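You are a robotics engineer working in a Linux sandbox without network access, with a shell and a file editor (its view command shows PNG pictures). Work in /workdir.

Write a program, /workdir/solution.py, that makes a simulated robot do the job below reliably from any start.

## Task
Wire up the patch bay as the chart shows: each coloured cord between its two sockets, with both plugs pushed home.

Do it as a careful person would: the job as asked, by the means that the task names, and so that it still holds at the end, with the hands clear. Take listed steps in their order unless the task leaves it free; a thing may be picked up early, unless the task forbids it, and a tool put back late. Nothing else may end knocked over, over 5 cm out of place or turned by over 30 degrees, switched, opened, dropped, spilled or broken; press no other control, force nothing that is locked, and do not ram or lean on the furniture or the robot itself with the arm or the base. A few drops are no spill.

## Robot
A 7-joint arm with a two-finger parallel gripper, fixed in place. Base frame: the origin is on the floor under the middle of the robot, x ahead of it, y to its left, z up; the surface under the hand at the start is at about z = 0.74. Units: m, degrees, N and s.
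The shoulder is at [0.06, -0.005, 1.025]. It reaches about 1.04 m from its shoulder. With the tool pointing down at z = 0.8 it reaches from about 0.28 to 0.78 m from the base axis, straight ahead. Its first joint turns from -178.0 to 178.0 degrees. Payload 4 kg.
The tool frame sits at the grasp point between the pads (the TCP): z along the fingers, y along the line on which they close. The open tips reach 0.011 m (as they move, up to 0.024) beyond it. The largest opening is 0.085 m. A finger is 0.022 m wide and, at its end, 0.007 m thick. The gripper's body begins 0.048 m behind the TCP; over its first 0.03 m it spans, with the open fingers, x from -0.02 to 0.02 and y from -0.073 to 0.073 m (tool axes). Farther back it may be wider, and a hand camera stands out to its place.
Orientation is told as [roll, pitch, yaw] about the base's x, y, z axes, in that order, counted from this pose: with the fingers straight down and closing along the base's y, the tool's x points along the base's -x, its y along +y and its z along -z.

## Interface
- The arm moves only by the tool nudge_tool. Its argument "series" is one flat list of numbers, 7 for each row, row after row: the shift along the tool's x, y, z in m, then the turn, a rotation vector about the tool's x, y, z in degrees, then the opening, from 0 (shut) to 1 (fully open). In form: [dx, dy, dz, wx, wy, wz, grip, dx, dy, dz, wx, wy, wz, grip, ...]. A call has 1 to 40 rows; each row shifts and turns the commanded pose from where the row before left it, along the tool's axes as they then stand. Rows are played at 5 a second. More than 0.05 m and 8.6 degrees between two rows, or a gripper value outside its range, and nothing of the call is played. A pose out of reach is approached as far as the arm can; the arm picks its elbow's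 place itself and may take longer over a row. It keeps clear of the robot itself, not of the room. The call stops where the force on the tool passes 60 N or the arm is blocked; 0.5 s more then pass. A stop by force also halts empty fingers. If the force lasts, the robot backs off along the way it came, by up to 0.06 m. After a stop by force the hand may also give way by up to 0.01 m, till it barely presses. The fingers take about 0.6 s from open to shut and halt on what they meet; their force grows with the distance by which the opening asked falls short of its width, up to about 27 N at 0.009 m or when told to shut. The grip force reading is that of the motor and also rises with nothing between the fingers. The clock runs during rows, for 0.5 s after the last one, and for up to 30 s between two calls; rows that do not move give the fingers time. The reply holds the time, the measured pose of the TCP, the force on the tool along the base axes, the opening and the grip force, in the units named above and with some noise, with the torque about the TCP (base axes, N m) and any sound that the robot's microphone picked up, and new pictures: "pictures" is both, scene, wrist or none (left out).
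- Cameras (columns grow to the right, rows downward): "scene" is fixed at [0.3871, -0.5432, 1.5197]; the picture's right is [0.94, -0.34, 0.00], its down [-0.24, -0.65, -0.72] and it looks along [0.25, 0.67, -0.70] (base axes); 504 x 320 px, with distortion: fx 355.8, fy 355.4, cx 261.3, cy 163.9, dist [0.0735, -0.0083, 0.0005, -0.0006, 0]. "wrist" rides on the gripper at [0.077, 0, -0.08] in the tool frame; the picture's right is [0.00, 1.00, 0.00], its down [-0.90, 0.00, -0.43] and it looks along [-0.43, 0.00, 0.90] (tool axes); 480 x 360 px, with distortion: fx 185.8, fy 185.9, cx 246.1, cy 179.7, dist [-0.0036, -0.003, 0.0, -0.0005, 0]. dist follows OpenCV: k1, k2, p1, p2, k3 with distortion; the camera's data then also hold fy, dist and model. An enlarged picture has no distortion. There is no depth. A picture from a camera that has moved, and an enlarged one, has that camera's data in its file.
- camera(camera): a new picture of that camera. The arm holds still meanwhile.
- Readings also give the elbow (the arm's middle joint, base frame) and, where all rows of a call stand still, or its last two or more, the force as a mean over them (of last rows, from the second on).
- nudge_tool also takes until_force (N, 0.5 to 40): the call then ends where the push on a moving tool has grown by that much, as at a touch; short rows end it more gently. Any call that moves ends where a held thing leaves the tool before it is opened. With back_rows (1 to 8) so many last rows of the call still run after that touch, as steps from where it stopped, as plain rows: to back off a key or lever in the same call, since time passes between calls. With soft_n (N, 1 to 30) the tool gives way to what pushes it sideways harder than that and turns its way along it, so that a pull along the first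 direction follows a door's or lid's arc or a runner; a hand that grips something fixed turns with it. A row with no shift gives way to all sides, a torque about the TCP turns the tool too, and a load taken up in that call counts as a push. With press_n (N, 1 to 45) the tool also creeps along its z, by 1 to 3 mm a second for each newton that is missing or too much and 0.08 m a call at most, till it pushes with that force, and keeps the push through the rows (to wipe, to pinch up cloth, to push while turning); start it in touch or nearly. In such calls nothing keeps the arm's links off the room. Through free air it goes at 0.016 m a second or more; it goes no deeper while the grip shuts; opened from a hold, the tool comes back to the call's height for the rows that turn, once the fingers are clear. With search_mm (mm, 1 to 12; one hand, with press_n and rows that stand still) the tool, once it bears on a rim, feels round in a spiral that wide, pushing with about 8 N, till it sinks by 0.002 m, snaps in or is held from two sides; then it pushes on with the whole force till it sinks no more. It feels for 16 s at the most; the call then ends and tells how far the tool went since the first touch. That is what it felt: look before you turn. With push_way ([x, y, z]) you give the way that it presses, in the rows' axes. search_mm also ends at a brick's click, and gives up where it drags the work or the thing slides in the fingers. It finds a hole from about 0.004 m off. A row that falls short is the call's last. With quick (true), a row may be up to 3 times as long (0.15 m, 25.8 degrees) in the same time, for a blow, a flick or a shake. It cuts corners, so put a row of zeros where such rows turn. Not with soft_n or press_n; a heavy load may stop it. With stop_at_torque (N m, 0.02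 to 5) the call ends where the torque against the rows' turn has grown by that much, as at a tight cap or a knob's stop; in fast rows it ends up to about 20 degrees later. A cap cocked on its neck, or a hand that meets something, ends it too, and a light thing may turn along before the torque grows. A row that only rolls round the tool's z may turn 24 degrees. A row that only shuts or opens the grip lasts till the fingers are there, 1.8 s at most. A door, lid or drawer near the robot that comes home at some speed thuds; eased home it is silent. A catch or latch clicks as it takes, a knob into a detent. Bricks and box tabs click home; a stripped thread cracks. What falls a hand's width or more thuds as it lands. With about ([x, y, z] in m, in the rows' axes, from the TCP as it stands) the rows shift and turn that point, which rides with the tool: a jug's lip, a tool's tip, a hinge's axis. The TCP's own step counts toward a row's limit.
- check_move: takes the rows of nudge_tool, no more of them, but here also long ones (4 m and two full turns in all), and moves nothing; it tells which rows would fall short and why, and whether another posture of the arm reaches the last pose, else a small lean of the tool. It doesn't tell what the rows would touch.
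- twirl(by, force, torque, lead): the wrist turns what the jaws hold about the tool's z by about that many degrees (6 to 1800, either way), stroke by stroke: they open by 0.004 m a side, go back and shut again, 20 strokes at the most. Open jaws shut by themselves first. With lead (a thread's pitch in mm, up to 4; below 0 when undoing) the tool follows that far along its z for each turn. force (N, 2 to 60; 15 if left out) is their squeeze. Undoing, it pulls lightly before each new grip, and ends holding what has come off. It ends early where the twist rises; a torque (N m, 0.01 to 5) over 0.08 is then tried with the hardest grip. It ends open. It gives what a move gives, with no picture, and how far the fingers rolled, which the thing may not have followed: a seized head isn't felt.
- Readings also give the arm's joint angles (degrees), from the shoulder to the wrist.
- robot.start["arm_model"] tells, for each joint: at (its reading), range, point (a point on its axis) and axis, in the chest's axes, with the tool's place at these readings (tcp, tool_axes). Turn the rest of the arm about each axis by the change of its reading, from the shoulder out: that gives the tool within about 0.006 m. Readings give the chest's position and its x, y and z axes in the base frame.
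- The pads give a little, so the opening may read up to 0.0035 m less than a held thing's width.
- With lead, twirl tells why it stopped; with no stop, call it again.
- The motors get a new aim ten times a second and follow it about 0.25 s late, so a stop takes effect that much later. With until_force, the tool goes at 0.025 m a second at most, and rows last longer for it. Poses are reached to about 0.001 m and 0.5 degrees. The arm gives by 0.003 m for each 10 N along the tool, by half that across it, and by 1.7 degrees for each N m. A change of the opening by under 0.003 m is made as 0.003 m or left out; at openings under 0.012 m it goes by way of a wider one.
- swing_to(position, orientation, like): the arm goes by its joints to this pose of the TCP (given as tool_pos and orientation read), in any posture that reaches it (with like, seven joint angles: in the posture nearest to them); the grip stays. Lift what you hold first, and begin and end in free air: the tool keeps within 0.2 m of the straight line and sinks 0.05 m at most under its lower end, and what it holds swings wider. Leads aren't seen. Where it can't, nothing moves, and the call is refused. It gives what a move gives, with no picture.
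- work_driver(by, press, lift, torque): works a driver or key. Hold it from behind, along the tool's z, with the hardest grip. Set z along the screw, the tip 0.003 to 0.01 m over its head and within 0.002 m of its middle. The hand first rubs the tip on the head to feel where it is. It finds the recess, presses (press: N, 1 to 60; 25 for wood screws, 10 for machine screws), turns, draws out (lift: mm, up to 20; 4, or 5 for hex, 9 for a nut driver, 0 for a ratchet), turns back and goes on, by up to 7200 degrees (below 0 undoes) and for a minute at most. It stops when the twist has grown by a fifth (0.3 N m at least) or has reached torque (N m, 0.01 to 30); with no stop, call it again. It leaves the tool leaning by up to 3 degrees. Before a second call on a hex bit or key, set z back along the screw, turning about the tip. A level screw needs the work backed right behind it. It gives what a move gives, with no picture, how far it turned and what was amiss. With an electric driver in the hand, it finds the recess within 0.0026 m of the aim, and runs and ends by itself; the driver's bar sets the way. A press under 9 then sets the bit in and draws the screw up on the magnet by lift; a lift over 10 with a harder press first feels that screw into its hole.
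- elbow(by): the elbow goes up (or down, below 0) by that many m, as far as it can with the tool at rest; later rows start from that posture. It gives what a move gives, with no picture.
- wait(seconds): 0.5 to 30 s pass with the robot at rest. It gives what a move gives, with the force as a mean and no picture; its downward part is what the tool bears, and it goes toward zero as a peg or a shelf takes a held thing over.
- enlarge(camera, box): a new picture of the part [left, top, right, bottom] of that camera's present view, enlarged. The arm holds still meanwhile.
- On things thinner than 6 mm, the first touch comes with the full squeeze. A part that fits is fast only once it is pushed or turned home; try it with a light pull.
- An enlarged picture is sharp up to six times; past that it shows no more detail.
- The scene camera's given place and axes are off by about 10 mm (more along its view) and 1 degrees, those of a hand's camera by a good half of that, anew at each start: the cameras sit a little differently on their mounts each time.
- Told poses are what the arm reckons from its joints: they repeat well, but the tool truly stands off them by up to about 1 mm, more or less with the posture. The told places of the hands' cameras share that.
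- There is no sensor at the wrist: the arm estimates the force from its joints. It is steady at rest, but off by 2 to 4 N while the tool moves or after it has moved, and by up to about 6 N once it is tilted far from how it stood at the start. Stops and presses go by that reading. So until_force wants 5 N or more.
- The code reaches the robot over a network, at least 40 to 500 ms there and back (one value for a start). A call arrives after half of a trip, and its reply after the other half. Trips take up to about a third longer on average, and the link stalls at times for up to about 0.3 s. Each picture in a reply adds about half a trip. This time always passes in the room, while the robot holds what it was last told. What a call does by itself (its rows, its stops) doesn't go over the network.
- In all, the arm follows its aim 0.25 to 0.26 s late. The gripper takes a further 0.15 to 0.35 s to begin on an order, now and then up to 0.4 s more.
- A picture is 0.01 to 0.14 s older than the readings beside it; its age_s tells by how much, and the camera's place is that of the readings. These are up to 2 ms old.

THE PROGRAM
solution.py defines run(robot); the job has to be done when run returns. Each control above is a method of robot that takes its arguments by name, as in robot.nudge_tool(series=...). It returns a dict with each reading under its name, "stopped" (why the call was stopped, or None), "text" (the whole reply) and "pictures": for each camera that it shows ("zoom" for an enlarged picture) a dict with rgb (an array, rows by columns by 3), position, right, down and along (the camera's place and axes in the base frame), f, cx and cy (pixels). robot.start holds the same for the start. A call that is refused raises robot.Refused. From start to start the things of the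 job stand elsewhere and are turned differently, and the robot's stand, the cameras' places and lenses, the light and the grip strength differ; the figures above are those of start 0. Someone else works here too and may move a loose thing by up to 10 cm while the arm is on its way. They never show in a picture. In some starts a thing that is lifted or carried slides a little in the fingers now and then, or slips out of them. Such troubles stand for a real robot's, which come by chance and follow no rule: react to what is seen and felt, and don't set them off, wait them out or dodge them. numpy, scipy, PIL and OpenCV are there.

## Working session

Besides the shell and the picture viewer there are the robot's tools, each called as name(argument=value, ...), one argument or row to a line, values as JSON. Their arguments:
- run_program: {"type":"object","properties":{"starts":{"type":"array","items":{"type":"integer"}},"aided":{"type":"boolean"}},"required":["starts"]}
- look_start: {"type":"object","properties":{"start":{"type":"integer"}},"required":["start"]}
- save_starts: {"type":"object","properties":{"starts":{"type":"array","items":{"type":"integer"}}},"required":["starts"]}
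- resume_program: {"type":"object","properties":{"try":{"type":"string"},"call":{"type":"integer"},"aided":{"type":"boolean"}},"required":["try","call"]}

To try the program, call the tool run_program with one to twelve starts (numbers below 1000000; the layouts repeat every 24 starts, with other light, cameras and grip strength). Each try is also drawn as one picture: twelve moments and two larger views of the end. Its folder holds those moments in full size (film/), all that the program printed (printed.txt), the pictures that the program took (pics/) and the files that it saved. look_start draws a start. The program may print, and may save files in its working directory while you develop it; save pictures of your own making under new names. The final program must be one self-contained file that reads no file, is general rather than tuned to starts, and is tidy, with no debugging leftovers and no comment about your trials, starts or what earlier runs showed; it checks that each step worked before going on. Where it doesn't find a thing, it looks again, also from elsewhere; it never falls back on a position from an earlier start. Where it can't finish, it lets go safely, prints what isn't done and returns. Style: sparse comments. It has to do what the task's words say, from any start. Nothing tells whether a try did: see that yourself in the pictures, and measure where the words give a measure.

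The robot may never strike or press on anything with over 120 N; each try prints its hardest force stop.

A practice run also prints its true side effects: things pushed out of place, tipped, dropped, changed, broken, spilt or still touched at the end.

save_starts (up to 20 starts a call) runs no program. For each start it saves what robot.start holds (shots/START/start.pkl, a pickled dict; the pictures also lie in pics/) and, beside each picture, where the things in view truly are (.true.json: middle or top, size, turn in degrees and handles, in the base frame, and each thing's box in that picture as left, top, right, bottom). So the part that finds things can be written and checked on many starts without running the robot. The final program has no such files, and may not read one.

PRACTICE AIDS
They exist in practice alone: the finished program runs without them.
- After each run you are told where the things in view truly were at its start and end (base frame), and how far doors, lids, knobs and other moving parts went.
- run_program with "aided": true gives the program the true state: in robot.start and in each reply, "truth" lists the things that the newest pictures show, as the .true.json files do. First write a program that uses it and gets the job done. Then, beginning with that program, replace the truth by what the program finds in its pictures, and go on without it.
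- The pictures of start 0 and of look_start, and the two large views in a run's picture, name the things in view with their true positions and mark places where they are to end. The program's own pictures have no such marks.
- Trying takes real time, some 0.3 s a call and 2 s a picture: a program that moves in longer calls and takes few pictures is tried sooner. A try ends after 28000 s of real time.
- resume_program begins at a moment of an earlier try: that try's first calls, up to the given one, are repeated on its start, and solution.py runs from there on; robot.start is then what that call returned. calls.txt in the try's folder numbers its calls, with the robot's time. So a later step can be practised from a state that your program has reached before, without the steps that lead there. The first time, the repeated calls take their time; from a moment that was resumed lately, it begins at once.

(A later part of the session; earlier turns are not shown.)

```bash
cd /workdir; cat src/e_job.py
```

```text
# ---------------------------------------------------------------- the job

STEEP = {60: 0.0, 53: 0.4, 46: 0.9}
ANY_TILT = {0: 0.0, 20: 0.2, -20: 0.2, 40: 0.4, -40: 0.4, 55: 0.6, -55: 0.6}
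SURE, ENTERED, STIR = 0.55, 0.0235, 0.0345


class Job:
    def __init__(self, robot):
        self.hand = Hand(robot)
        self.arm = self.hand.arm
        self.hints, self.touched, self.unsure, self.held = {}, set(), set(), None
        self.chart, self.pair, self.least_width = None, (), 0.0
        robot.job = self  #dev

    # ---- looking

    def place_hand(self, p, R):
        """Bring the empty hand to a pose high enough to be free."""
        free = np.array([0.42, np.clip(p[1], -0.1, 0.3), HIGH + 0.06])
        ways = list(self.arm.ways_from(self.hand.q, [(p, R)])) or list(self.arm.fresh_ways([(p, R)], free))
        return bool(ways) and self.hand.go(min(ways, key=lambda way: way.cost), rest=1)

    def find_bay(self):
        hand, level = self.hand, TABLE + BAY_HEIGHT
        hand.robot.tag = 'over'  #dev
        for x, y in ((0.52, 0.13), (0.5, -0.02), (0.48, 0.28), (0.42, 0.1), (0.5, -0.2)):
            pose = np.array([x, y, level + 0.295]), from_rpy([0, 0, -20])
            if abs(hand.q[2]) > 0.7 or self.arm.room(hand.q) < 15:
                hand.swing(*pose, np.radians([0, 26, -27, 70, 11, 87, 135]))
            self.place_hand(*pose)
            for view in (hand.view(), hand.zoom(np.array([x + 0.08, y, level]), 0.2)):
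                discs = bright_discs(view, level)
                bay = match_grid(view.on_level(discs, level), 11) if len(discs) else None
                if bay and self.measure_bay(bay):
                    return
        raise Trouble('the patch bay was not found')

    def measure_bay(self, bay):
        hand, views = self.hand, []
        hand.robot.tag = 'cal'  #dev
        for rpy, distance in (([0, 0, -15], 0.21), ([0, 5, -60], 0.23), ([-15, -8, -95], 0.24), ([18, -5, -50], 0.22),
                              ([-18, -10, -15], 0.2), ([0, -25, -20], 0.19)):
            R = from_rpy(rpy)
            hand.move([self.arm.comfortable(eye_pose(bay.centre, distance, R, 10), R)], rest=1)
            views.append(hand.view())
        for yaw, distance in ((-90, 0.4), (0, 0.42), (90, 0.38), (90, 0.23)):
            R = from_rpy([0, -5, yaw])
            self.place_hand(*self.arm.comfortable(eye_pose(bay.centre, distance, R, 10), R))
            views.append(hand.zoom(bay.centre, 0.19))
        mount, bay, good, miss = calibrate(views, bay)
        dlog('CAL', mount.round(4), bay.centre.round(4), round(bay.yaw, 2), good, round(miss, 2))
        if good < 6 or miss > 0.5:
            return False
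        hand.mount, self.bay, self.planner, self.panel = mount, bay, Planner(hand, bay), Panel(views[:6], bay)
        table = np.array([bay.at(x, y, -BAY_HEIGHT) for x in np.arange(-0.2, -0.09, 0.01) for y in np.arange(-0.15, 0.15, 0.01)])
        pixels = [view.sample(view.rgb.astype(float), uv[view.shows(uv)]) for view in views[:2] for uv in [view.project(table)]]
        self.grey = np.median(np.concatenate(pixels), 0)
        return True

    def track_bay(self, slack):
        """Check in a new picture that the bay has stayed in its place; tells whether it was seen."""
        self.hand.robot.tag = 'bay'  #dev
        score, bay = self.panel.find(self.hand.view(), self.bay)
        moved = np.linalg.norm(bay.discs() - self.bay.discs(), axis=1).max()
        dlog('bay', round(score, 2), (self.bay.local(bay.centre) * 1000).round(1)[:2], round(bay.yaw - self.bay.yaw, 1))
        if score > 0.35 and moved > slack:
            dlog('BAY MOVED')
            self.bay = self.planner.bay = bay
        return score > 0.35

    def read_chart(self):
        """Read the chart until two pictures agree; they also tell where it stands."""
        hand, readings = self.hand, []
        hand.robot.tag = 'chart'  #dev
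        target = self.bay.at(0.32, 0, 0.12)
        for y, pitch in ((0.05, -58), (-0.08, -58), (0.12, -64), (-0.02, -52), (-0.15, -62), (0.18, -56), (0.0, -66)):
            R = from_rpy([0, pitch, -12])
            self.place_hand(self.bay.at(-0.02, y, 0.25), R)
            view = hand.zoom(target, 0.22)
            dots = chart_dots(view, self.grey, target)
            reading = read_dots(view, dots)
            dlog('chart', reading and reading[0])
            if reading is None or len(set(reading[0][:8])) < 8:
                continue
            names, rays = reading
            for other, origin, other_rays in readings:
                if other == names:
                    points = np.array([crossing(view.origin, u, origin, v)[0] for u, v in zip(rays, other_rays)])
                    along, up = unit(points[0] + points[8] - points[7] - points[15]), points[8:].mean(0) - points[:8].mean(0)
                    normal = unit(np.cross(up, along))
                    self.planner.chart = points.mean(0), np.column_stack([-along, np.cross(along, normal), normal])
                    dlog('chart at', self.bay.local(points.mean(0)).round(3), self.planner.chart[1].round(2).tolist())
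                    return {name: ((0, names.index(name)), (1, column)) for column, name in enumerate(names[8:])}
            readings.append((names, view.origin, rays))
        raise Trouble('the chart could not be read')

    def stand_over(self, target, facing):
        """Go to the first of two places to look from; returns the second."""
        options = [(cost + way.cost, way) for cost, poses in self.planner.stations(target, facing)[:5]
                   for way in self.planner.ways(poses)[:1]]
        if not options:
            return None
        way = min(options, key=lambda option: option[0])[1]
        self.hand.go(way._replace(poses=way.poses[:-1]), rest=1)
        return way.poses[-1]

    def plugs_in(self, views, colour, near):
        seated = [self.planner.plug_in(place).centre for place, own in self.planner.seated.items() if own == colour]
        eye = views[0].origin

        def allowed(point):
            x, y, z = self.bay.local(point)
            around = -0.36 < x < 0.33 and abs(y) < 0.6 and (z < -0.01 or abs(x) < 0.18 and abs(y) < 0.28)
            tethered = not seated or min(norm(point - other) for other in seated) < 0.33
            return around and tethered and not self.planner.behind_chart(point) and \
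                all(norm(np.cross(other - eye, unit(point - eye))) > 0.016 for other in seated)

        return find_plugs([Sight(view, self.grey, colour, near) for view in views], self.bay, allowed)

    def survey(self):
        self.hand.robot.tag = 'survey'  #dev
        best = {}
        for side in (-1, 1):
            target = self.bay.at(0.06, side * 0.27, -0.03)
            self.stand_over(target, 225)
            view = self.hand.zoom(target, 0.17)
            for colour in COLOURS:
                found = [plug for plug in self.plugs_in([view], colour, target) if not self.bay.covers(plug.centre)]
                score = sum(plug.score for plug in found[:2])
                if score > best.get(colour, 0):
                    best[colour], self.hints[colour] = score, np.mean([plug.centre for plug in found[:2]], 0)
        dlog('hints', {c: (self.bay.local(h).round(3).tolist(), round(best[c], 2)) for c, h in self.hints.items()})

    def examine(self, colour, target, facing, wide):
        """Loose plugs of a colour near a target, from two pictures; a wide look first finds them."""
        hand = self.hand
        second = self.stand_over(target, facing)
        if second is None:
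            return []
        if wide:
            hand.robot.tag = 'wide ' + colour  #dev
            found = self.plugs_in([hand.zoom(target, 0.22)], colour, target)
            dlog('wide', show(found[:3], self.bay))
            if not found or found[0].score < 0.35:
                return []
            if norm(flat(found[0].centre - target)) > 0.13:
                return self.examine(colour, found[0].centre, facing, False)
            target = found[0].centre
        hand.robot.tag = 'pair ' + colour  #dev
        first = hand.zoom(target, 0.085)
        hand.move([second], rest=1)
        self.pair = first, hand.zoom(target, 0.085)
        found = self.plugs_in(self.pair, colour, target)
        dlog('pair', show(found[:3], self.bay), compare(found[:1], hand.robot, colour))
        return [plug for plug in found[:2] if plug.score > SURE]

    def locate(self, colour, facing, wide):
        spots = [self.bay.at(x, y, -0.035) for x, y in
                 ((-0.16, 0), (-0.16, -0.28), (-0.16, 0.28), (0.05, 0.28), (0.05, -0.28), (0, 0), (0.15, 0))]
        hint = self.hints.get(colour, spots[0])
        looks = [(hint, facing, wide), (hint, facing + 70, True)]
        looks += [(spot, facing, True) for spot in sorted(spots, key=lambda spot: norm(spot - hint))]
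        for target, way, wide in looks:
            found = self.examine(colour, target, way, wide)
            if found:
                self.hints[colour] = found[0].centre
                return found
        raise Trouble('no loose %s plug was found' % colour)

    def neighbours(self, colour, near):
        """Loose plugs of other colours in the last two pictures."""
        return [plug for other in self.undone() if other != colour
                for plug in self.plugs_in(self.pair, other, near)[:2] if plug.score > SURE]

    def inspect(self, places, half, yaws):
        """Look at wired sockets from several sides: how well each plug shows, and how proud it stands."""
        planner, views = self.planner, []
        for yaw in yaws:
            target = np.mean([planner.plug_in(place).centre for place in places], 0)
            R = from_rpy([0, -18, self.bay.yaw + yaw])
            self.place_hand(*self.arm.comfortable(eye_pose(target, 0.38, R, 14), R))
            self.track_bay(0.004)
            self.hand.robot.tag = 'final'  #dev
            views.append(self.hand.zoom(target, half))
        sights = {colour: [Sight(view, self.grey, colour, target) for view in views]
                  for colour in {planner.seated[place] for place in places}}
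        seen = {place: standing(sights[planner.seated[place]], planner.plug_in(place)) for place in places}
        dlog('FINAL', {place: (round(a, 2), round(b * 1000, 1)) for place, (a, b) in seen.items()})
        return seen

    def measure(self):
        """See how the plug sits between the pads; an unclear picture changes nothing."""
        hand = self.hand
        guess = self.held.in_room(hand.p, hand.R)
        seen = fit_held(hand.zoom(guess.at(0.012), 0.045), guess, hand.R[:, 1]).in_tool(hand.p, hand.R)
        dlog('measured %.2f' % seen.score, (seen.centre * 1000).round(1), round(np.degrees(np.arctan2(seen.axis[2], seen.axis[0])), 1))
        if seen.score > 0.37:
            self.held = Plug(seen.centre * [1, 0, 1], seen.axis * [1, 0, 1])
        note(hand, self.held, hand.robot.tag.split()[1])  #dev

    # ---- handling

    def withdraw(self):
        """Lift the empty hand clear; a cord that has caught on it is shed sideways."""
        hand, caught = self.hand, None
        for attempt in range(7):
            p, R = hand.aim
            path = [(p + 0.06 * UP, R)] * int(p[2] < CLEAR - 0.08) + [self.arm.comfortable(np.array([*p[:2], CLEAR]), R)]
            if p[2] > CLEAR - 0.005 or hand.feel(path):
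                return hand.sync()
            dlog('HOOKED', attempt)
            snap(hand, self.bay, 'scene hooked')  #dev
            p, R = caught = caught or (hand.p - 0.015 * UP, hand.R)
            across = unit(flat(R[:, 1])) * -np.sign(R[0, 1])
            way = (across, -across, -unit(flat(R[:, 0])))[attempt % 3]
            hand.feel([caught, self.planner.sideways(p, R, turn(UP, 35 * (attempt // 3)) @ way)], 7 + attempt // 3 * 3)
        raise Trouble('a cord is caught on the hand')

    def lower(self, above, p, R):
        return self.hand.feel([(above, R), (p, R)], 8, 0.025) or self.hand.p[2] - p[2] < 0.004

    def slide_off(self, p, R):
        """A finger has landed on a tray's rim: take the plug to one side of it, and tell how far."""
        across = unit(flat(R[:, 1])) * -np.sign(R[:, 1] @ self.bay.axes[:, 0] + 1e-9)
        for shift in (0.013 * across, -0.013 * across):
            self.hand.shift(0.002 * UP)
            if self.lower(np.array([*(p + shift)[:2], self.hand.aim[0][2]]), p + shift, R):
                dlog('SLID OFF', shift.round(3))
                return shift
        raise Trouble('the fingers met something beside the plug')

    def take(self, colour, plan):
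        """Close the fingers on a plug."""
        hand, (_, p, R, opening, part, held) = self.hand, plan.grasp
        plug = held.in_room(p, R)
        self.planner.failed.append(plan.grasp)
        hand.opening = opening
        if self.planner.seated and norm(flat(p - self.bay.centre)) < 0.25 and self.bay.local(p)[0] > -0.09:
            there = hand.go(plan.way._replace(poses=plan.way.poses[:-2])) and hand.feel(plan.way.poses[-2:], 10)
        else:
            there = hand.go(plan.way, rest=1)
        if not there:
            raise Trouble('the way to the plug was blocked')
        hand.sync()
        hand.robot.tag = 'above ' + colour  #dev
        seen = Plug(plug.centre, plug.axis)
        if not self.planner.hidden(plug, hand.blind_view().origin):
            view = hand.zoom(plug.centre, 0.045)
            seen = max((fit_plug([Sight(view, self.grey, colour, plug.centre, leeway)], plug, self.bay, False)
                        for leeway in (1, 1.8)), key=lambda fit: min(fit.score, SURE))
        dlog('above', show([seen], self.bay), ((seen.centre - plug.centre) * 1000).round(1), compare([seen], hand.robot, colour))
        if seen.score < 0.3:
            raise Trouble('the plug has moved')
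        p = p + seen.centre - plug.centre
        if not self.lower(p + 0.022 * UP, p, R):
            if plug.centre[2] > self.bay.table + MAT_HEIGHT or hand.p[2] - p[2] > 0.015:
                raise Trouble('the fingers met something beside the plug')
            if colour in self.touched:
                seen.centre += self.slide_off(p, R)
            else:
                seen.centre += MAT_HEIGHT * UP
                hand.move([(p + MAT_HEIGHT * UP, R)])
        self.touched.add(colour)
        hand.grip(0)
        if not -0.0027 < hand.width - 2 * part.radius < 0.002:
            raise Trouble('the fingers closed to %.4f m' % hand.width)
        held = Plug(seen.centre, plug.axis).in_tool(hand.p, hand.R)
        self.held = Plug(held.centre * [1, 0, 1], held.axis * [1, 0, 1])
        self.least_width = 1.5 * part.radius - 0.001

    def carry(self, colour, path, careful):
        hand = self.hand
        done = hand.feel(path, 10) if careful else hand.move(path, speed=0.17)
        self.hints[colour] = np.array([*self.held.in_room(hand.p, hand.R).centre[:2], self.bay.table + BARREL])
        if hand.width < self.least_width:
            self.held = None
            raise Trouble('the plug slipped out of the fingers')
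        if not done:
            raise Trouble('the way was blocked')

    def route(self, sequels):
        path = self.planner.onward(self.hand.q, sequels(self.held, *self.hand.aim))[1]
        if path is None:
            raise Trouble('the arm cannot go on from this grasp')
        return path

    def let_go(self, opening):
        self.hand.grip(opening)
        self.held = None

    def lay(self, colour, sequels, careful):
        path = self.route(sequels)
        self.carry(colour, path[:-5], careful)
        self.carry(colour, path[-5:-1], False)
        self.hand.move(path[-1:], speed=0.025, until_force=7)
        self.planner.laid_at.append(self.held.in_room(self.hand.p, self.hand.R).centre)
        self.let_go(0.028)
        self.withdraw()

    def aim_at(self, place, closing):
        """The hand's pose that has the plug home in a socket, as it now sits in the fingers."""
        self.measure()
        self.hand.sync()
        home, R = holding(self.held, self.planner.plug_in(place).centre, upright(self.held, closing))
        if self.planner.room_over(home, R, self.planner.obstacles(without=place)) < -0.002:
            raise Trouble('the plug sits badly in the fingers')
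        return home, R

    def insert(self, colour, place, sequels, careful):
        hand = self.hand
        hand.robot.tag = 'held ' + colour  #dev
        self.measure()
        path = self.route(sequels)
        top, closing = path[-3][0][2], bearing(path[-1][1][:, 1])
        self.carry(colour, path[:-2], careful)
        for _ in range(3):
            self.track_bay(0.003)
            hand.robot.tag = 'high ' + colour  #dev
            home, R = self.aim_at(place, closing)
            dlog('lean', round(bearing(-R[:, 2])), round(angle(R[:, 2], -UP)))
            self.carry(colour, [(np.array([*home[:2], top]), R), (home + HOVER * UP, R)], True)
            hand.robot.tag = 'hover ' + colour  #dev
            home, R = self.aim_at(place, closing)
            snap(hand, self.bay, 'scene hover')  #dev
            hand.robot.tag = 'pushed ' + colour  #dev
            if place[0] == 0 and self.planner.seated and not self.stir(home, R):
                dlog('STIR stopped')
                home, R = self.aim_at(place, closing)
            if self.enter(home, R) and self.seat(colour, place, closing):
                return
            dlog('MISSED')
            self.carry(colour, [(np.array([*hand.p[:2], top]), R)], True)
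        raise Trouble('the plug did not enter its socket')

    def stir(self, home, R):
        """Circle the plug's tip round the socket, so that cords slip out from under its collar."""
        level = home + STIR * UP
        ring = [(level + 0.012 * heading(way), R) for way in range(0, 406, 45)]
        return self.hand.feel([(level, R), *ring, (level, R)], 8, 0.05)

    def enter(self, home, R):
        """Bring the plug's tip into the socket, feeling round for it if it lands on the rim."""
        hand = self.hand
        hand.heard = ''
        hand.move([(home + STIR * UP, R)])
        for force in (7, 12):
            if hand.p[2] - home[2] > 0.033:
                hand.move([(home + 0.014 * UP, R)], speed=0.02, until_force=force)
        dlog('touch', ((hand.p - home) * 1000).round(1))
        if hand.p[2] - home[2] < ENTERED:
            return True
        touch = hand.p
        hand.press_down(20, 20, 0, search_mm=5)
        dlog('searched', ((hand.p - home) * 1000).round(1), hand.stopped, hand.heard)
        if 'snap' in hand.heard or hand.p[2] - home[2] < ENTERED and norm(flat(hand.p - touch)) < 0.006:
            return True
        hand.press_down(3, 5, 0)
        return False

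    def push(self, floor=0.0):
        """Press ever harder till the plug snaps in or the hand is down, then ease off; tells the force used."""
        hand, used = self.hand, 0
        for force in (25, 25, 35, 45):
            if 'snap' not in hand.heard and hand.p[2] > floor:
                hand.press_down(force, 9)
                used = force
        hand.press_down(5, 6)
        return used

    def seat(self, colour, place, closing):
        """Push the held plug home and leave it; False if it turns out to be outside the socket."""
        hand, home = self.hand, self.planner.plug_in(place).centre
        force = self.push()
        dlog('pushed', ((self.held.in_room(hand.p, hand.R).centre - home) * 1000).round(1), force, hand.heard)
        if 'snap' not in hand.heard:
            self.measure()
        proud = self.held.in_room(hand.p, hand.R).centre[2] - home[2]
        if 'snap' not in hand.heard and proud > ENTERED:
            return False
        self.let_go(RELEASE)
        self.planner.seated[place] = colour
        if 'snap' not in hand.heard or force > 25 or not -0.003 < proud < 0.001:
            self.secure(place, closing)
        self.back_off()
        return True

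    def secure(self, place, closing):
        """Make sure by touch that the plug between the open fingers is home."""
        hand = self.hand
        self.unsure.add(place)
        for attempt, twist in enumerate((0, 0, 60, -30, 0)):
            poses = self.planner.shoulders(place, [closing + twist * share for share in (1, -1, 0.5, -0.5, 0)])
            p, R = next(((p, R) for p, R in poses if self.arm.follow(hand.q, [(p + 0.02 * UP, R), (p, R)])[1] > 2), (None, None))
            if p is None or not hand.feel([(p + 0.02 * UP, R)], 10):
                return
            if attempt:
                self.comb(p, R)
            if self.press_shoulder(p, R):
                return self.unsure.discard(place)

    def press_shoulder(self, p, R):
        """Push a plug with the fingertips closed behind its barrel; tells whether it is home."""
        hand = self.hand
        hand.grip(0.009)
        hand.heard = ''
        hand.move([(p - 0.008 * UP, R)], speed=0.02, until_force=7)
        dlog('SHOULDER touch', ((hand.p - p) * 1000).round(1), hand.width, hand.stopped)
        self.push(p[2] - 0.0005)
        dlog('SHOULDER pushed', ((hand.p - p) * 1000).round(1), hand.width, hand.heard)
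        snap_held(hand, 'shoulder')  #dev
        home = -0.003 < hand.p[2] - p[2] < 0.0014 and hand.width < 0.0125
        hand.grip(RELEASE)
        return home

    def comb(self, p, R):
        """Free a cord from under a plug's collar: ease the plug up, and slide the fingertips past it."""
        hand = self.hand
        hand.feel([(p - 0.014 * UP, R)], 8, 0.025)
        hand.grip(0)
        low = hand.p[2]
        for _ in range(11):
            if hand.p[2] < low + 0.002 and abs(hand.width - 2 * BARREL) < 0.003:
                hand.shift(0.002 * UP)
        dlog('COMB eased', round((hand.p[2] - low) * 1000, 1), hand.width)
        hand.grip(RELEASE)
        hand.rest()
        along = 0.022 * unit(flat(R[:, 0]))
        for start, end in ((p - along, p + along), (p + along, p - along)):
            hand.feel([(np.array([*start[:2], hand.p[2]]), R), (start - 0.036 * UP, R)], 6, 0.025)
            dlog('COMB down', ((hand.p - p) * 1000).round(1))
            hand.shift(0.002 * UP)
            hand.feel([(np.array([*end[:2], hand.aim[0][2]]), R)], 7, 0.025)
            dlog('COMB along', ((hand.p - p) * 1000).round(1))
            snap_held(hand, 'comb')  #dev
        hand.feel([(np.array([*p[:2], hand.aim[0][2]]), R)], 7, 0.025)
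        hand.feel([(p + 0.02 * UP, R)], 10)
        snap_held(hand, 'combed')  #dev

    def back_off(self):
        hand = self.hand
        hand.feel([(hand.p - 0.045 * hand.R[:, 2], hand.R)])
        self.withdraw()

    def press_again(self, place):
        """Come down on a plug that stands proud, the fingers on either side of its cord."""
        hand, planner = self.hand, self.planner
        twins = [other for other, colour in planner.seated.items() if colour == planner.seated[place] and other != place]
        cord = bearing(self.bay.socket(twins[0]) - self.bay.socket(place)) if twins else 180
        for p, R in planner.shoulders(place, [cord + way for way in (90, -90, 65, -65, 115, -115)]):
            for way in planner.ways([self.arm.comfortable(np.array([*p[:2], HIGH]), R), (p, R)])[:1]:
                hand.opening = RELEASE
                if hand.go(way._replace(poses=way.poses[:-1])):
                    self.secure(place, bearing(R[:, 1]))
                return self.back_off()

    def recover(self, colour, put_down):
        """After trouble: lay down what is held, and get the hand clear."""
        hand = self.hand
        if self.held and hand.width > self.least_width:
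            try:
                hand.feel([(hand.p + 0.02 * UP, hand.R)])
                return self.lay(colour, put_down, True)
            except Trouble:
                hand.feel([(np.array([*hand.p[:2], self.bay.table + 0.02]), hand.R)])
        self.let_go(0.028)
        self.withdraw()

    # ---- the cords

    def plan(self, plugs, others, tilts, sequels, parts=(BY_BARREL,)):
        grasps = [grasp for plug, part in product(plugs, parts) for grasp in
                  self.planner.grasps(plug, [other for other in plugs + others if other is not plug], tilts, part)]
        plan = self.planner.choose(grasps, sequels)
        dlog('plan', len(grasps), plan and (round(float(plan.cost), 2), round(float(plan.grasp.cost), 2), plan.grasp.held.centre.round(4).tolist(), plan.grasp.held.axis.round(2).tolist(), plan.way.swing is not None))
        return plan

    def pick(self, colour, plan):
        self.take(colour, plan)
        p, R = self.hand.aim
        self.carry(colour, [(p + 0.04 * UP, R)], True)
        self.planner.failed.pop()

    def wire(self, colour, places):
        """Lay a cord out in front of the bay, then plug in one end after the other."""
        planner, laid, troubles = self.planner, False, 0
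        planner.laid_at = []
        side = 1 if places[1][1] < places[0][1] else -1
        for _ in range(16):
            todo = [place for place in places if place not in planner.seated]
            if not todo or troubles > 5:
                return
            place, twin = todo[0], next((other for other in places if other not in todo), None)
            column = self.bay.local(self.bay.socket(place))[1]
            to_socket = partial(planner.to_socket, place, twin, side)
            put_down = partial(planner.beside, twin, side) if twin else partial(planner.to_lane, place, side)
            dlog('==', colour, place, 'twin', twin, 'laid', laid)
            state(self)  #dev
            try:
                fresh = colour not in self.touched
                plugs = self.locate(colour, 90 * side if twin else -90 * side, not (fresh or laid))
                others = self.neighbours(colour, plugs[0].centre) if troubles else []
                if not fresh:
                    self.track_bay(0.006)
                plan = self.plan(plugs[:1], others, STEEP, to_socket) if twin or laid else None
                if plan and (laid or plan.cost < 5 - 1.5 * troubles):
                    laid = False
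                    self.pick(colour, plan)
                    self.insert(colour, place, to_socket, bool(twin))
                    self.hints[colour], troubles = planner.lane(column + side * SECOND_END, BARREL), 0
                    snap(self.hand, self.bay, 'scene in')  #dev
                    continue
                laid = False
                plugs = plugs[:1] if twin else plugs
                plan = self.plan(plugs, others, ANY_TILT, put_down)
                if plan is None or troubles > 1:
                    plan = self.plan(plugs, others, ANY_TILT, put_down, (BY_BARREL, *IN_A_CORNER))
                if plan is None:
                    raise Trouble('there is no clear grasp')
                self.pick(colour, plan)
                self.lay(colour, put_down, not fresh)
                laid = True
                if not twin:
                    self.hints[colour] = planner.lane(column - side * FIRST_END, BARREL)
                snap(self.hand, self.bay, 'scene laid')  #dev
            except Trouble as trouble:
                dlog('TROUBLE', trouble)
                print(colour, trouble)  #dev
                snap(self.hand, self.bay, 'scene trouble')  #dev
                troubles += 1
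                self.recover(colour, put_down)

    def is_loose(self, colour):
        try:
            return self.locate(colour, 90, True)[0].score > 0.65
        except Trouble:
            return False

    def review(self):
        """Check the wired plugs; those that have come out are forgotten, proud ones pushed again."""
        seated = self.planner.seated
        for place, (score, proud) in self.inspect(list(seated), 0.125, (-40, 0, 35)).items() if seated else []:
            if score < 0.3 or proud > 0.005:
                score, proud = self.inspect([place], 0.05, (15, -20, -55, -85))[place]
            if score < 0.3 and self.is_loose(seated[place]):
                dlog('GONE', place)
                del seated[place]
                self.unsure.discard(place)
            elif score > 0.45 and proud > 0.005 or place in self.unsure:
                dlog('PROUD', place)
                self.unsure.add(place)
                self.press_again(place)

    def undone(self):
        return [colour for colour, places in list(self.chart.items())[:NCORDS]
                if any(place not in self.planner.seated or place in self.unsure for place in places)]

    def run(self):
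        self.find_bay()
        self.chart = self.read_chart()
        self.survey()
        for _ in range(3):
            for colour in self.undone():
                self.wire(colour, self.chart[colour])
            self.review()
            if not self.undone():
                break
        snap(self.hand, self.bay, 'scene end')  #dev


def run(robot):
    robot = Spy(robot)  #dev
    job = Job(robot)
    try:
        job.run()
    except Trouble as trouble:
        print('Stopped:', trouble)
    undone = job.undone() if job.chart else ['all cords']
    print('Not done: ' + ', '.join(undone) if undone else 'All cords are wired.')
```

```bash
cd /workdir; cat src/a_core.py
```

```text
"""Wire up a patch bay as its chart shows, cord by cord."""
from collections import namedtuple
from functools import partial
from itertools import islice, product

import cv2
import numpy as np
from scipy.ndimage import map_coordinates
from scipy.optimize import least_squares, linear_sum_assignment
from scipy.spatial.transform import Rotation

EX, EY, UP = np.eye(3)
DOWN = np.diag([-1.0, 1.0, -1.0])

# Sizes of the parts, in metres.
PITCH, ROW_GAP = 0.038, 0.052
BAY_HALF = np.array([0.059, 0.160])
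BAY_HEIGHT, NUT_HEIGHT = 0.045, 0.002
MAT_HEIGHT = 0.009
BARREL, SHAFT = 0.0073, 0.0032
TO_TIP, TO_COLLAR, BARREL_END, TO_CORD = 0.0495, 0.0195, 0.0135, -0.0245
PAD_END, PAD_START, PAD_HALF = 0.0237, -0.014, 0.011
FULL_OPEN = 0.0853
YIELD = 0.00055  # how far the arm gives for each newton
CAMERA_AT = np.array([0.077, 0.0, -0.08])
TABLE = 0.74
CLEAR, HIGH = TABLE + 0.24, TABLE + 0.27


class Trouble(Exception):
    pass


# ---------------------------------------------------------------- geometry

def norm(v):
    return float(np.linalg.norm(v))


def unit(v):
    v = np.asarray(v, float)
    return v / np.maximum(np.linalg.norm(v, axis=-1, keepdims=True), 1e-12)


def flat(v):
    return np.array([v[0], v[1], 0.0])


def heading(deg):
    return np.array([np.cos(np.radians(deg)), np.sin(np.radians(deg)), 0.0])


def bearing(v):
    return float(np.degrees(np.arctan2(v[1], v[0])))


def wrap(deg):
    return (deg + 180.0) % 360.0 - 180.0


def angle(a, b):
    return float(np.degrees(np.arccos(np.clip(unit(a) @ unit(b), -1, 1))))


def exp_rot(vec):
    return cv2.Rodrigues(np.asarray(vec, float))[0]


def log_rot(R):
    return Rotation.from_matrix(R).as_rotvec()


def turn(axis, deg):
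    return exp_rot(unit(axis) * np.radians(deg))


def from_rpy(rpy):
    return Rotation.from_euler('xyz', rpy, degrees=True).as_matrix() @ DOWN


def to_rpy(R):
    return Rotation.from_matrix(R @ DOWN).as_euler('xyz', degrees=True)


def floats(v):
    return [float(x) for x in v]


def blend(R0, R1, yaw, share):
    """Part of the way from one orientation to another, turning by `yaw` about the vertical."""
    return turn(UP, yaw * share) @ exp_rot(share * log_rot(turn(UP, -yaw) @ R1 @ R0.T)) @ R0


def strain(room):
    return 0.1 * max(0.0, 14 - room)


# ---------------------------------------------------------------- arm, camera and hand

Way = namedtuple('Way', 'cost swing poses end')


class Arm:
    """Model of the arm: which poses it reaches, and how it follows a path."""

    def __init__(self, start):
        model = start['arm_model']
        chest = np.array(start['chest position'])
        self.at = np.radians(model['at'])
        self.limit = np.radians(model['range'])
        self.axes = unit(model['axis'])
        self.points = np.array(model['point']) + chest
        self.tcp = np.array(model['tcp']) + chest
        self.tool = Rotation.from_matrix(np.array(model['tool_axes']).T).as_matrix()
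        tcp, self.upright, _, points = self.forward(np.zeros(7))
        self.shoulder = points[1]
        self.upper, self.fore, self.last = np.diff([*points[[1, 3, 5], 2], tcp[2]])

    def forward(self, q):
        R, t, axes, points = np.eye(3), np.zeros(3), np.empty((7, 3)), np.empty((7, 3))
        for i in range(7):
            axes[i], points[i] = R @ self.axes[i], R @ self.points[i] + t
            R = R @ exp_rot(self.axes[i] * (q[i] - self.at[i]))
            t = points[i] - R @ self.points[i]
        return R @ self.tcp + t, R @ self.tool, axes, points

    def postures(self, p, R):
        """Near solutions for n poses: joints (n, m, 7) and their room in degrees (n, m)."""
        p, R = np.reshape(p, (-1, 1, 3)), np.reshape(R, (-1, 1, 3, 3))
        swivel = np.radians(np.arange(-60, 61, 15))[None, :, None]
        span = p - self.last * R[..., 2] - self.shoulder
        d = np.linalg.norm(span, axis=-1, keepdims=True)
        e = span / d
        side = unit(np.cross(UP, e))
        lift = np.arccos(np.clip((d * d + self.upper ** 2 - self.fore ** 2) / (2 * d * self.upper), -1, 1))
        u = e * np.cos(lift) + np.sin(lift) * (np.cos(swivel) * np.cross(e, side) + np.sin(swivel) * side)
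        f = unit(span - self.upper * u)
        q1, q2 = np.arctan2(u[..., 1], u[..., 0]), np.arccos(u[..., 2])
        y2 = unit(np.cross(UP, u))
        x2 = np.cross(y2, u)
        q3 = -np.arctan2((f * y2).sum(-1), (f * x2).sum(-1) + 1e-9)
        q4 = np.arccos(np.clip((f * u).sum(-1), -1, 1))
        y4 = np.sin(q3)[..., None] * x2 + np.cos(q3)[..., None] * y2
        W = np.stack([np.cross(y4, f), y4, f], -2) @ R @ self.upright.T
        q6 = np.arccos(np.clip(W[..., 2, 2], -1, 1))
        sets = [np.stack([q1, q2, q3, q4, -np.arctan2(s * W[..., 1, 2], s * W[..., 0, 2]), s * q6,
                          -np.arctan2(s * W[..., 2, 1], -s * W[..., 2, 0])], -1) for s in (1, -1)]
        q = np.concatenate(sets, 1)
        return q, self.room(q)

    def room(self, q):
        gap = np.degrees(np.minimum(q - self.limit[:, 0], self.limit[:, 1] - q))
        gap[..., 3] = np.minimum(gap[..., 3], (np.degrees(q[..., 3]) - 12) * 0.6)
        gap[..., 1] = np.minimum(gap[..., 1], 98 - np.abs(np.degrees(q[..., 1])))
        return gap.min(-1)

    def follow(self, q, path):
        """Joints at the end of a path of poses, and the least room on the way."""
        least = 90.0
        p0, R0 = self.forward(q)[:2]
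        for p1, R1 in path:
            spin = log_rot(R1 @ R0.T)
            n = int(max(1, norm(p1 - p0) / 0.03, norm(spin) / 0.1))
            for k in [*range(1, n + 1), n]:
                q, agility = self.step(q, p0 + (p1 - p0) * k / n, exp_rot(spin * k / n) @ R0)
                least = min(least, float(self.room(q)), 100 * agility - 7)
                if least < -3:
                    return q, -90.0
            p0, R0 = p1, R1
        return q, least if norm(self.forward(q)[0] - p0) < 0.004 else -90.0

    def step(self, q, p, R):
        """The least joint motion towards a pose, and how far the posture is from a singular one."""
        here, tool, axes, points = self.forward(q)
        miss = np.r_[3 * (p - here - self.last * (R[:, 2] - tool[:, 2])), cv2.Rodrigues(R @ tool.T)[0].ravel()]
        J = np.vstack([3 * np.cross(axes, here - self.last * tool[:, 2] - points).T, axes.T])
        gains, modes = np.linalg.eigh(J @ J.T)
        return q + J.T @ (modes @ (miss @ modes / (gains + 1e-4))), np.sqrt(max(gains[0], 0))

    def settle(self, q, p, R):
        for _ in range(4):
            q = self.step(q, p, R)[0]
        return q

    def comfortable(self, p, R):
        """The pose, shifted level until the wrist is neither too far from the shoulder nor too near."""
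        span = p - self.last * R[:, 2] - self.shoulder
        out = norm(span[:2])
        least, most = np.sqrt(np.maximum(np.array([0.33, 0.69]) ** 2 - span[2] ** 2, 0))
        return p + flat(span) / out * (np.clip(out, max(least, 0.22), most) - out), R

    def ways_from(self, q, path):
        """Ways along a path whose first pose is high up, without leaving the present posture."""
        p0, R0 = self.forward(q)[:2]
        p1, R1 = path[0]
        lead = [self.comfortable(np.array([*p0[:2], HIGH]), R0)] if p0[2] < HIGH - 0.02 else []
        p0 = lead[-1][0] if lead else p0
        x, y, z, w = Rotation.from_matrix(R1 @ R0.T).as_quat()
        short = wrap(2 * np.degrees(np.arctan2(z, w)))
        for yaw in (short, short - np.copysign(360, short)):
            n = int(abs(yaw) / 40) + 2
            poses = lead + [self.comfortable(p0 + (p1 - p0) * k / n, blend(R0, R1, yaw, k / n)) for k in range(1, n)]
            end, room = self.follow(q, poses + path) if abs(yaw) < 290 else (q, -90)
            if room > 3:
                yield Way(abs(yaw) / 300 + strain(room), None, poses + path, end)

    def fresh_ways(self, path, free_air):
        """Ways along a path that begin with a swing in free air, in postures that suit its end."""
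        poses = [self.comfortable(free_air, path[0][1])] + path
        qs, rooms = self.postures(*path[-1])
        merit = np.minimum(rooms[0], 25) - 5 * np.abs(qs[0, :, 2])
        for k in np.argsort(-merit)[:5]:
            if rooms[0, k] > 3:
                end = self.settle(qs[0, k], *path[-1])
                first, room = self.follow(end, poses[::-1])
                if room > 3:
                    yield Way(1.2 + strain(room) + 0.2 * abs(end[2]) + 0.4 * (end[5] < 0), first, poses, end)


class View:
    """A picture with its camera; `mount` corrects the told place and axes."""

    def __init__(self, picture, mount=np.zeros(6)):
        self.rgb = np.ascontiguousarray(picture['rgb'])
        self.height, self.width = self.rgb.shape[:2]
        self.f = np.array([picture['f'], picture.get('fy', picture['f'])])
        self.c = np.array([picture['cx'], picture['cy']])
        self.dist = np.array(picture.get('dist', np.zeros(5)), float)
        axes = np.column_stack([picture['right'], picture['down'], picture['along']])
        self.told = np.array(picture['position'], float), Rotation.from_matrix(axes).as_matrix()
        self.correct(mount)

    def correct(self, mount):
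        self.origin = self.told[0] + self.told[1] @ mount[:3]
        self.axes = self.told[1] @ exp_rot(mount[3:])

    def depth(self, points):
        return (points - self.origin) @ self.axes[:, 2]

    def bend(self, xy):
        k1, k2, p1, p2, k3 = self.dist
        x, y = xy[..., 0], xy[..., 1]
        r2 = np.minimum(x * x + y * y, 4.0)
        gain = 1 + r2 * (k1 + r2 * (k2 + r2 * k3))
        return np.stack([x * gain + 2 * p1 * x * y + p2 * (r2 + 2 * x * x),
                         y * gain + p1 * (r2 + 2 * y * y) + 2 * p2 * x * y], -1)

    def project(self, points):
        q = (points - self.origin) @ self.axes
        xy = q[..., :2] / np.maximum(q[..., 2:], 1e-3)
        return (self.bend(xy) if self.dist.any() else xy) * self.f + self.c

    def rays(self, uv):
        seen = xy = (np.asarray(uv, float) - self.c) / self.f
        for _ in range(4):
            xy = xy + seen - self.bend(xy)
        return unit(np.concatenate([xy, np.ones_like(xy[..., :1])], -1) @ self.axes.T)

    def on_level(self, uv, z):
        d = self.rays(uv)
        return self.origin + d * ((z - self.origin[2]) / np.minimum(d[..., 2:], -1e-3))

    def shows(self, uv, margin=0):
        return ((uv >= margin) & (uv <= [self.width - 1 - margin, self.height - 1 - margin])).all(-1)

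    def sample(self, image, uv):
        at = [uv[..., 1], uv[..., 0]]
        if image.ndim == 2:
            return map_coordinates(image, at, order=1, mode='nearest')
        return np.stack([map_coordinates(image[..., k], at, order=1, mode='nearest')
                         for k in range(image.shape[2])], -1)


class Hand:
    """Moves the tool along poses given in the base frame, and takes pictures."""

    def __init__(self, robot):
        self.robot = robot
        self.arm = Arm(robot.start)
        self.mount = np.zeros(6)
        self.lens = robot.start['pictures']['wrist']
        self.opening = FULL_OPEN
        self.heard = ''
        self.aim = np.array(robot.start['tool_pos']), from_rpy(robot.start['orientation'])
        self.take(robot.start)

    def take(self, reply):
        self.p, self.R = np.array(reply['tool_pos']), from_rpy(reply['orientation'])
        self.q = np.radians(reply['joint angles'])
        self.width, self.force = reply['gripper_width'], np.array(reply['wrist_force'])
        self.stopped = bool(reply['stopped'])
        self.heard += str(reply.get('heard', ''))
        if self.stopped or not self.near(*self.aim, 0.006, 3):
            self.sync()

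    def sync(self):
        """Count the next move from where the tool really is."""
        self.aim = self.p, self.R

    def near(self, p, R, shift=0.004, deg=2.5):
        return norm(self.p - p) < shift and np.degrees(norm(log_rot(self.R.T @ R))) < deg

    def play(self, rows, **options):
        grip = float(np.clip(self.opening / FULL_OPEN, 0, 1))
        series = [x for row in rows for x in (*floats(row), grip)]
        self.take(self.robot.nudge_tool(series=series, pictures='none', **options))

    def steps(self, path, speed, spin=42.0):
        """A path from the present aim, cut into the poses of single rows."""
        poses, (p0, R0) = [], self.aim
        for p1, R1 in path:
            vec = log_rot(R0.T @ R1)
            n = int(np.ceil(max(norm(p1 - p0) * 5 / speed, np.degrees(norm(vec)) * 5 / spin) - 1e-3))
            poses += [(p0 + (p1 - p0) * k / n, R0 @ exp_rot(vec * k / n)) for k in range(1, n + 1)]
            p0, R0 = p1, R1
        return poses

    def move(self, path, speed=0.24, rest=0, **options):
        """Follow a list of poses; tells whether the last one was reached."""
        poses = self.steps(path, speed) + path[-1:] * rest
        for i in range(0, len(poses), 40):
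            part = poses[i:i + 40]
            rows = [[*(p1 - p0) @ R0, *np.degrees(log_rot(R0.T @ R1))]
                    for (p0, R0), (p1, R1) in zip([self.aim] + part, part)]
            self.aim = part[-1]
            self.play(rows, **options)
            if self.stopped or not self.near(*part[-1], 0.006, 3):
                return False
        return True

    def feel(self, path, force=7, speed=0.24):
        """Follow a list of poses slowly, and give up where something resists twice."""
        before, stuck = self.force, np.zeros(3)
        for _ in range(5):
            poses = self.steps(path, speed)
            if self.move(poses, speed, until_force=force):
                return True
            if not self.stopped or norm(self.p - stuck) < 0.008 or norm(self.force - before) > force + 3:
                break
            stuck = self.p
            passed = np.argmin([norm(p - self.p) + 0.1 * norm(log_rot(R.T @ self.R)) for p, R in poses])
            path = poses[passed + 1:] or poses[-1:]
        return False

    def press_down(self, force, rows, lean=12, **options):
        """Press downwards; aiming a little towards the shoulder makes up for the way the arm yields."""
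        way = turn(np.cross(UP, self.p - self.arm.shoulder), lean) @ -UP
        self.play([np.zeros(6)] * rows, press_n=force, push_way=floats(way @ self.R), **options)
        if not self.stopped:
            self.aim = self.p + YIELD * force * way, self.R

    def shift(self, step):
        """Move the aim by a small step, whatever holds the tool back."""
        self.aim = self.aim[0] + step, self.aim[1]
        self.play([np.r_[step @ self.aim[1], 0, 0, 0]])

    def rest(self):
        self.play([np.zeros(6)] * 2)
        self.sync()

    def grip(self, opening):
        self.opening = opening
        self.play([np.zeros(6)])

    def swing(self, p, R, q):
        try:
            reply = self.robot.swing_to(position=floats(p), orientation=floats(to_rpy(R)),
                                        like=floats(np.degrees(q)))
        except self.robot.Refused:
            return False
        self.aim = p, R
        self.take(reply)
        return self.near(p, R)

    def swing_round(self, p, R, q):
        """Swing by way of a plain posture with the fingers down."""
        for roll in (q[6], self.q[6], 0):
            plain = np.r_[(self.q[0] + q[0]) / 4, np.radians([10, 0, 90, 0, 80]), roll]
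            if self.swing(*self.arm.forward(plain)[:2], plain) and self.swing(p, R, q):
                return True
        return False

    def go(self, way, **options):
        if way.swing is not None:
            if self.p[2] < HIGH - 0.02:
                self.move([self.arm.comfortable(np.array([*self.p[:2], HIGH]), self.R)])
            self.move([self.arm.comfortable(way.poses[0][0], self.aim[1])])
            if not self.swing(*way.poses[0], way.swing) and not self.swing_round(*way.poses[0], way.swing):
                return False
        return self.move(way.poses, **options)

    def view(self):
        return View(self.robot.camera(camera='wrist')['pictures']['wrist'], self.mount)

    def blind_view(self, p=None, R=None):
        """The hand camera at a pose of the tool, without a picture."""
        p, R = (self.p, self.R) if p is None else (p, R)
        start = self.robot.start
        p0, R0 = np.array(start['tool_pos']), from_rpy(start['orientation'])
        M = R @ R0.T
        moved = {key: M @ self.lens[key] for key in ('right', 'down', 'along')}
        return View({**self.lens, **moved, 'position': p + M @ (self.lens['position'] - p0)}, self.mount)

    def zoom(self, point, half):
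        """An enlarged picture that shows `half` metres above and below a point."""
        eye = self.blind_view()
        size = np.array([eye.width, eye.height])
        h = np.clip(half * eye.f[0] / max(eye.depth(point), 0.05), eye.height / 12, eye.height / 2)
        reach = size * h / eye.height
        centre = np.clip(eye.project(point), reach, size - reach)
        box = [int(round(x)) for x in (*(centre - reach), *(centre + reach))]
        return View(self.robot.enlarge(camera='wrist', box=box)['pictures']['zoom'], self.mount)


def eye_pose(target, distance, R, off=0.0):
    """The TCP's place that puts `target` before the hand camera, `off` degrees above its axis."""
    tilt = np.radians(25.4 - off)
    return target - R @ (CAMERA_AT + distance * np.array([-np.sin(tilt), 0.0, np.cos(tilt)]))
```

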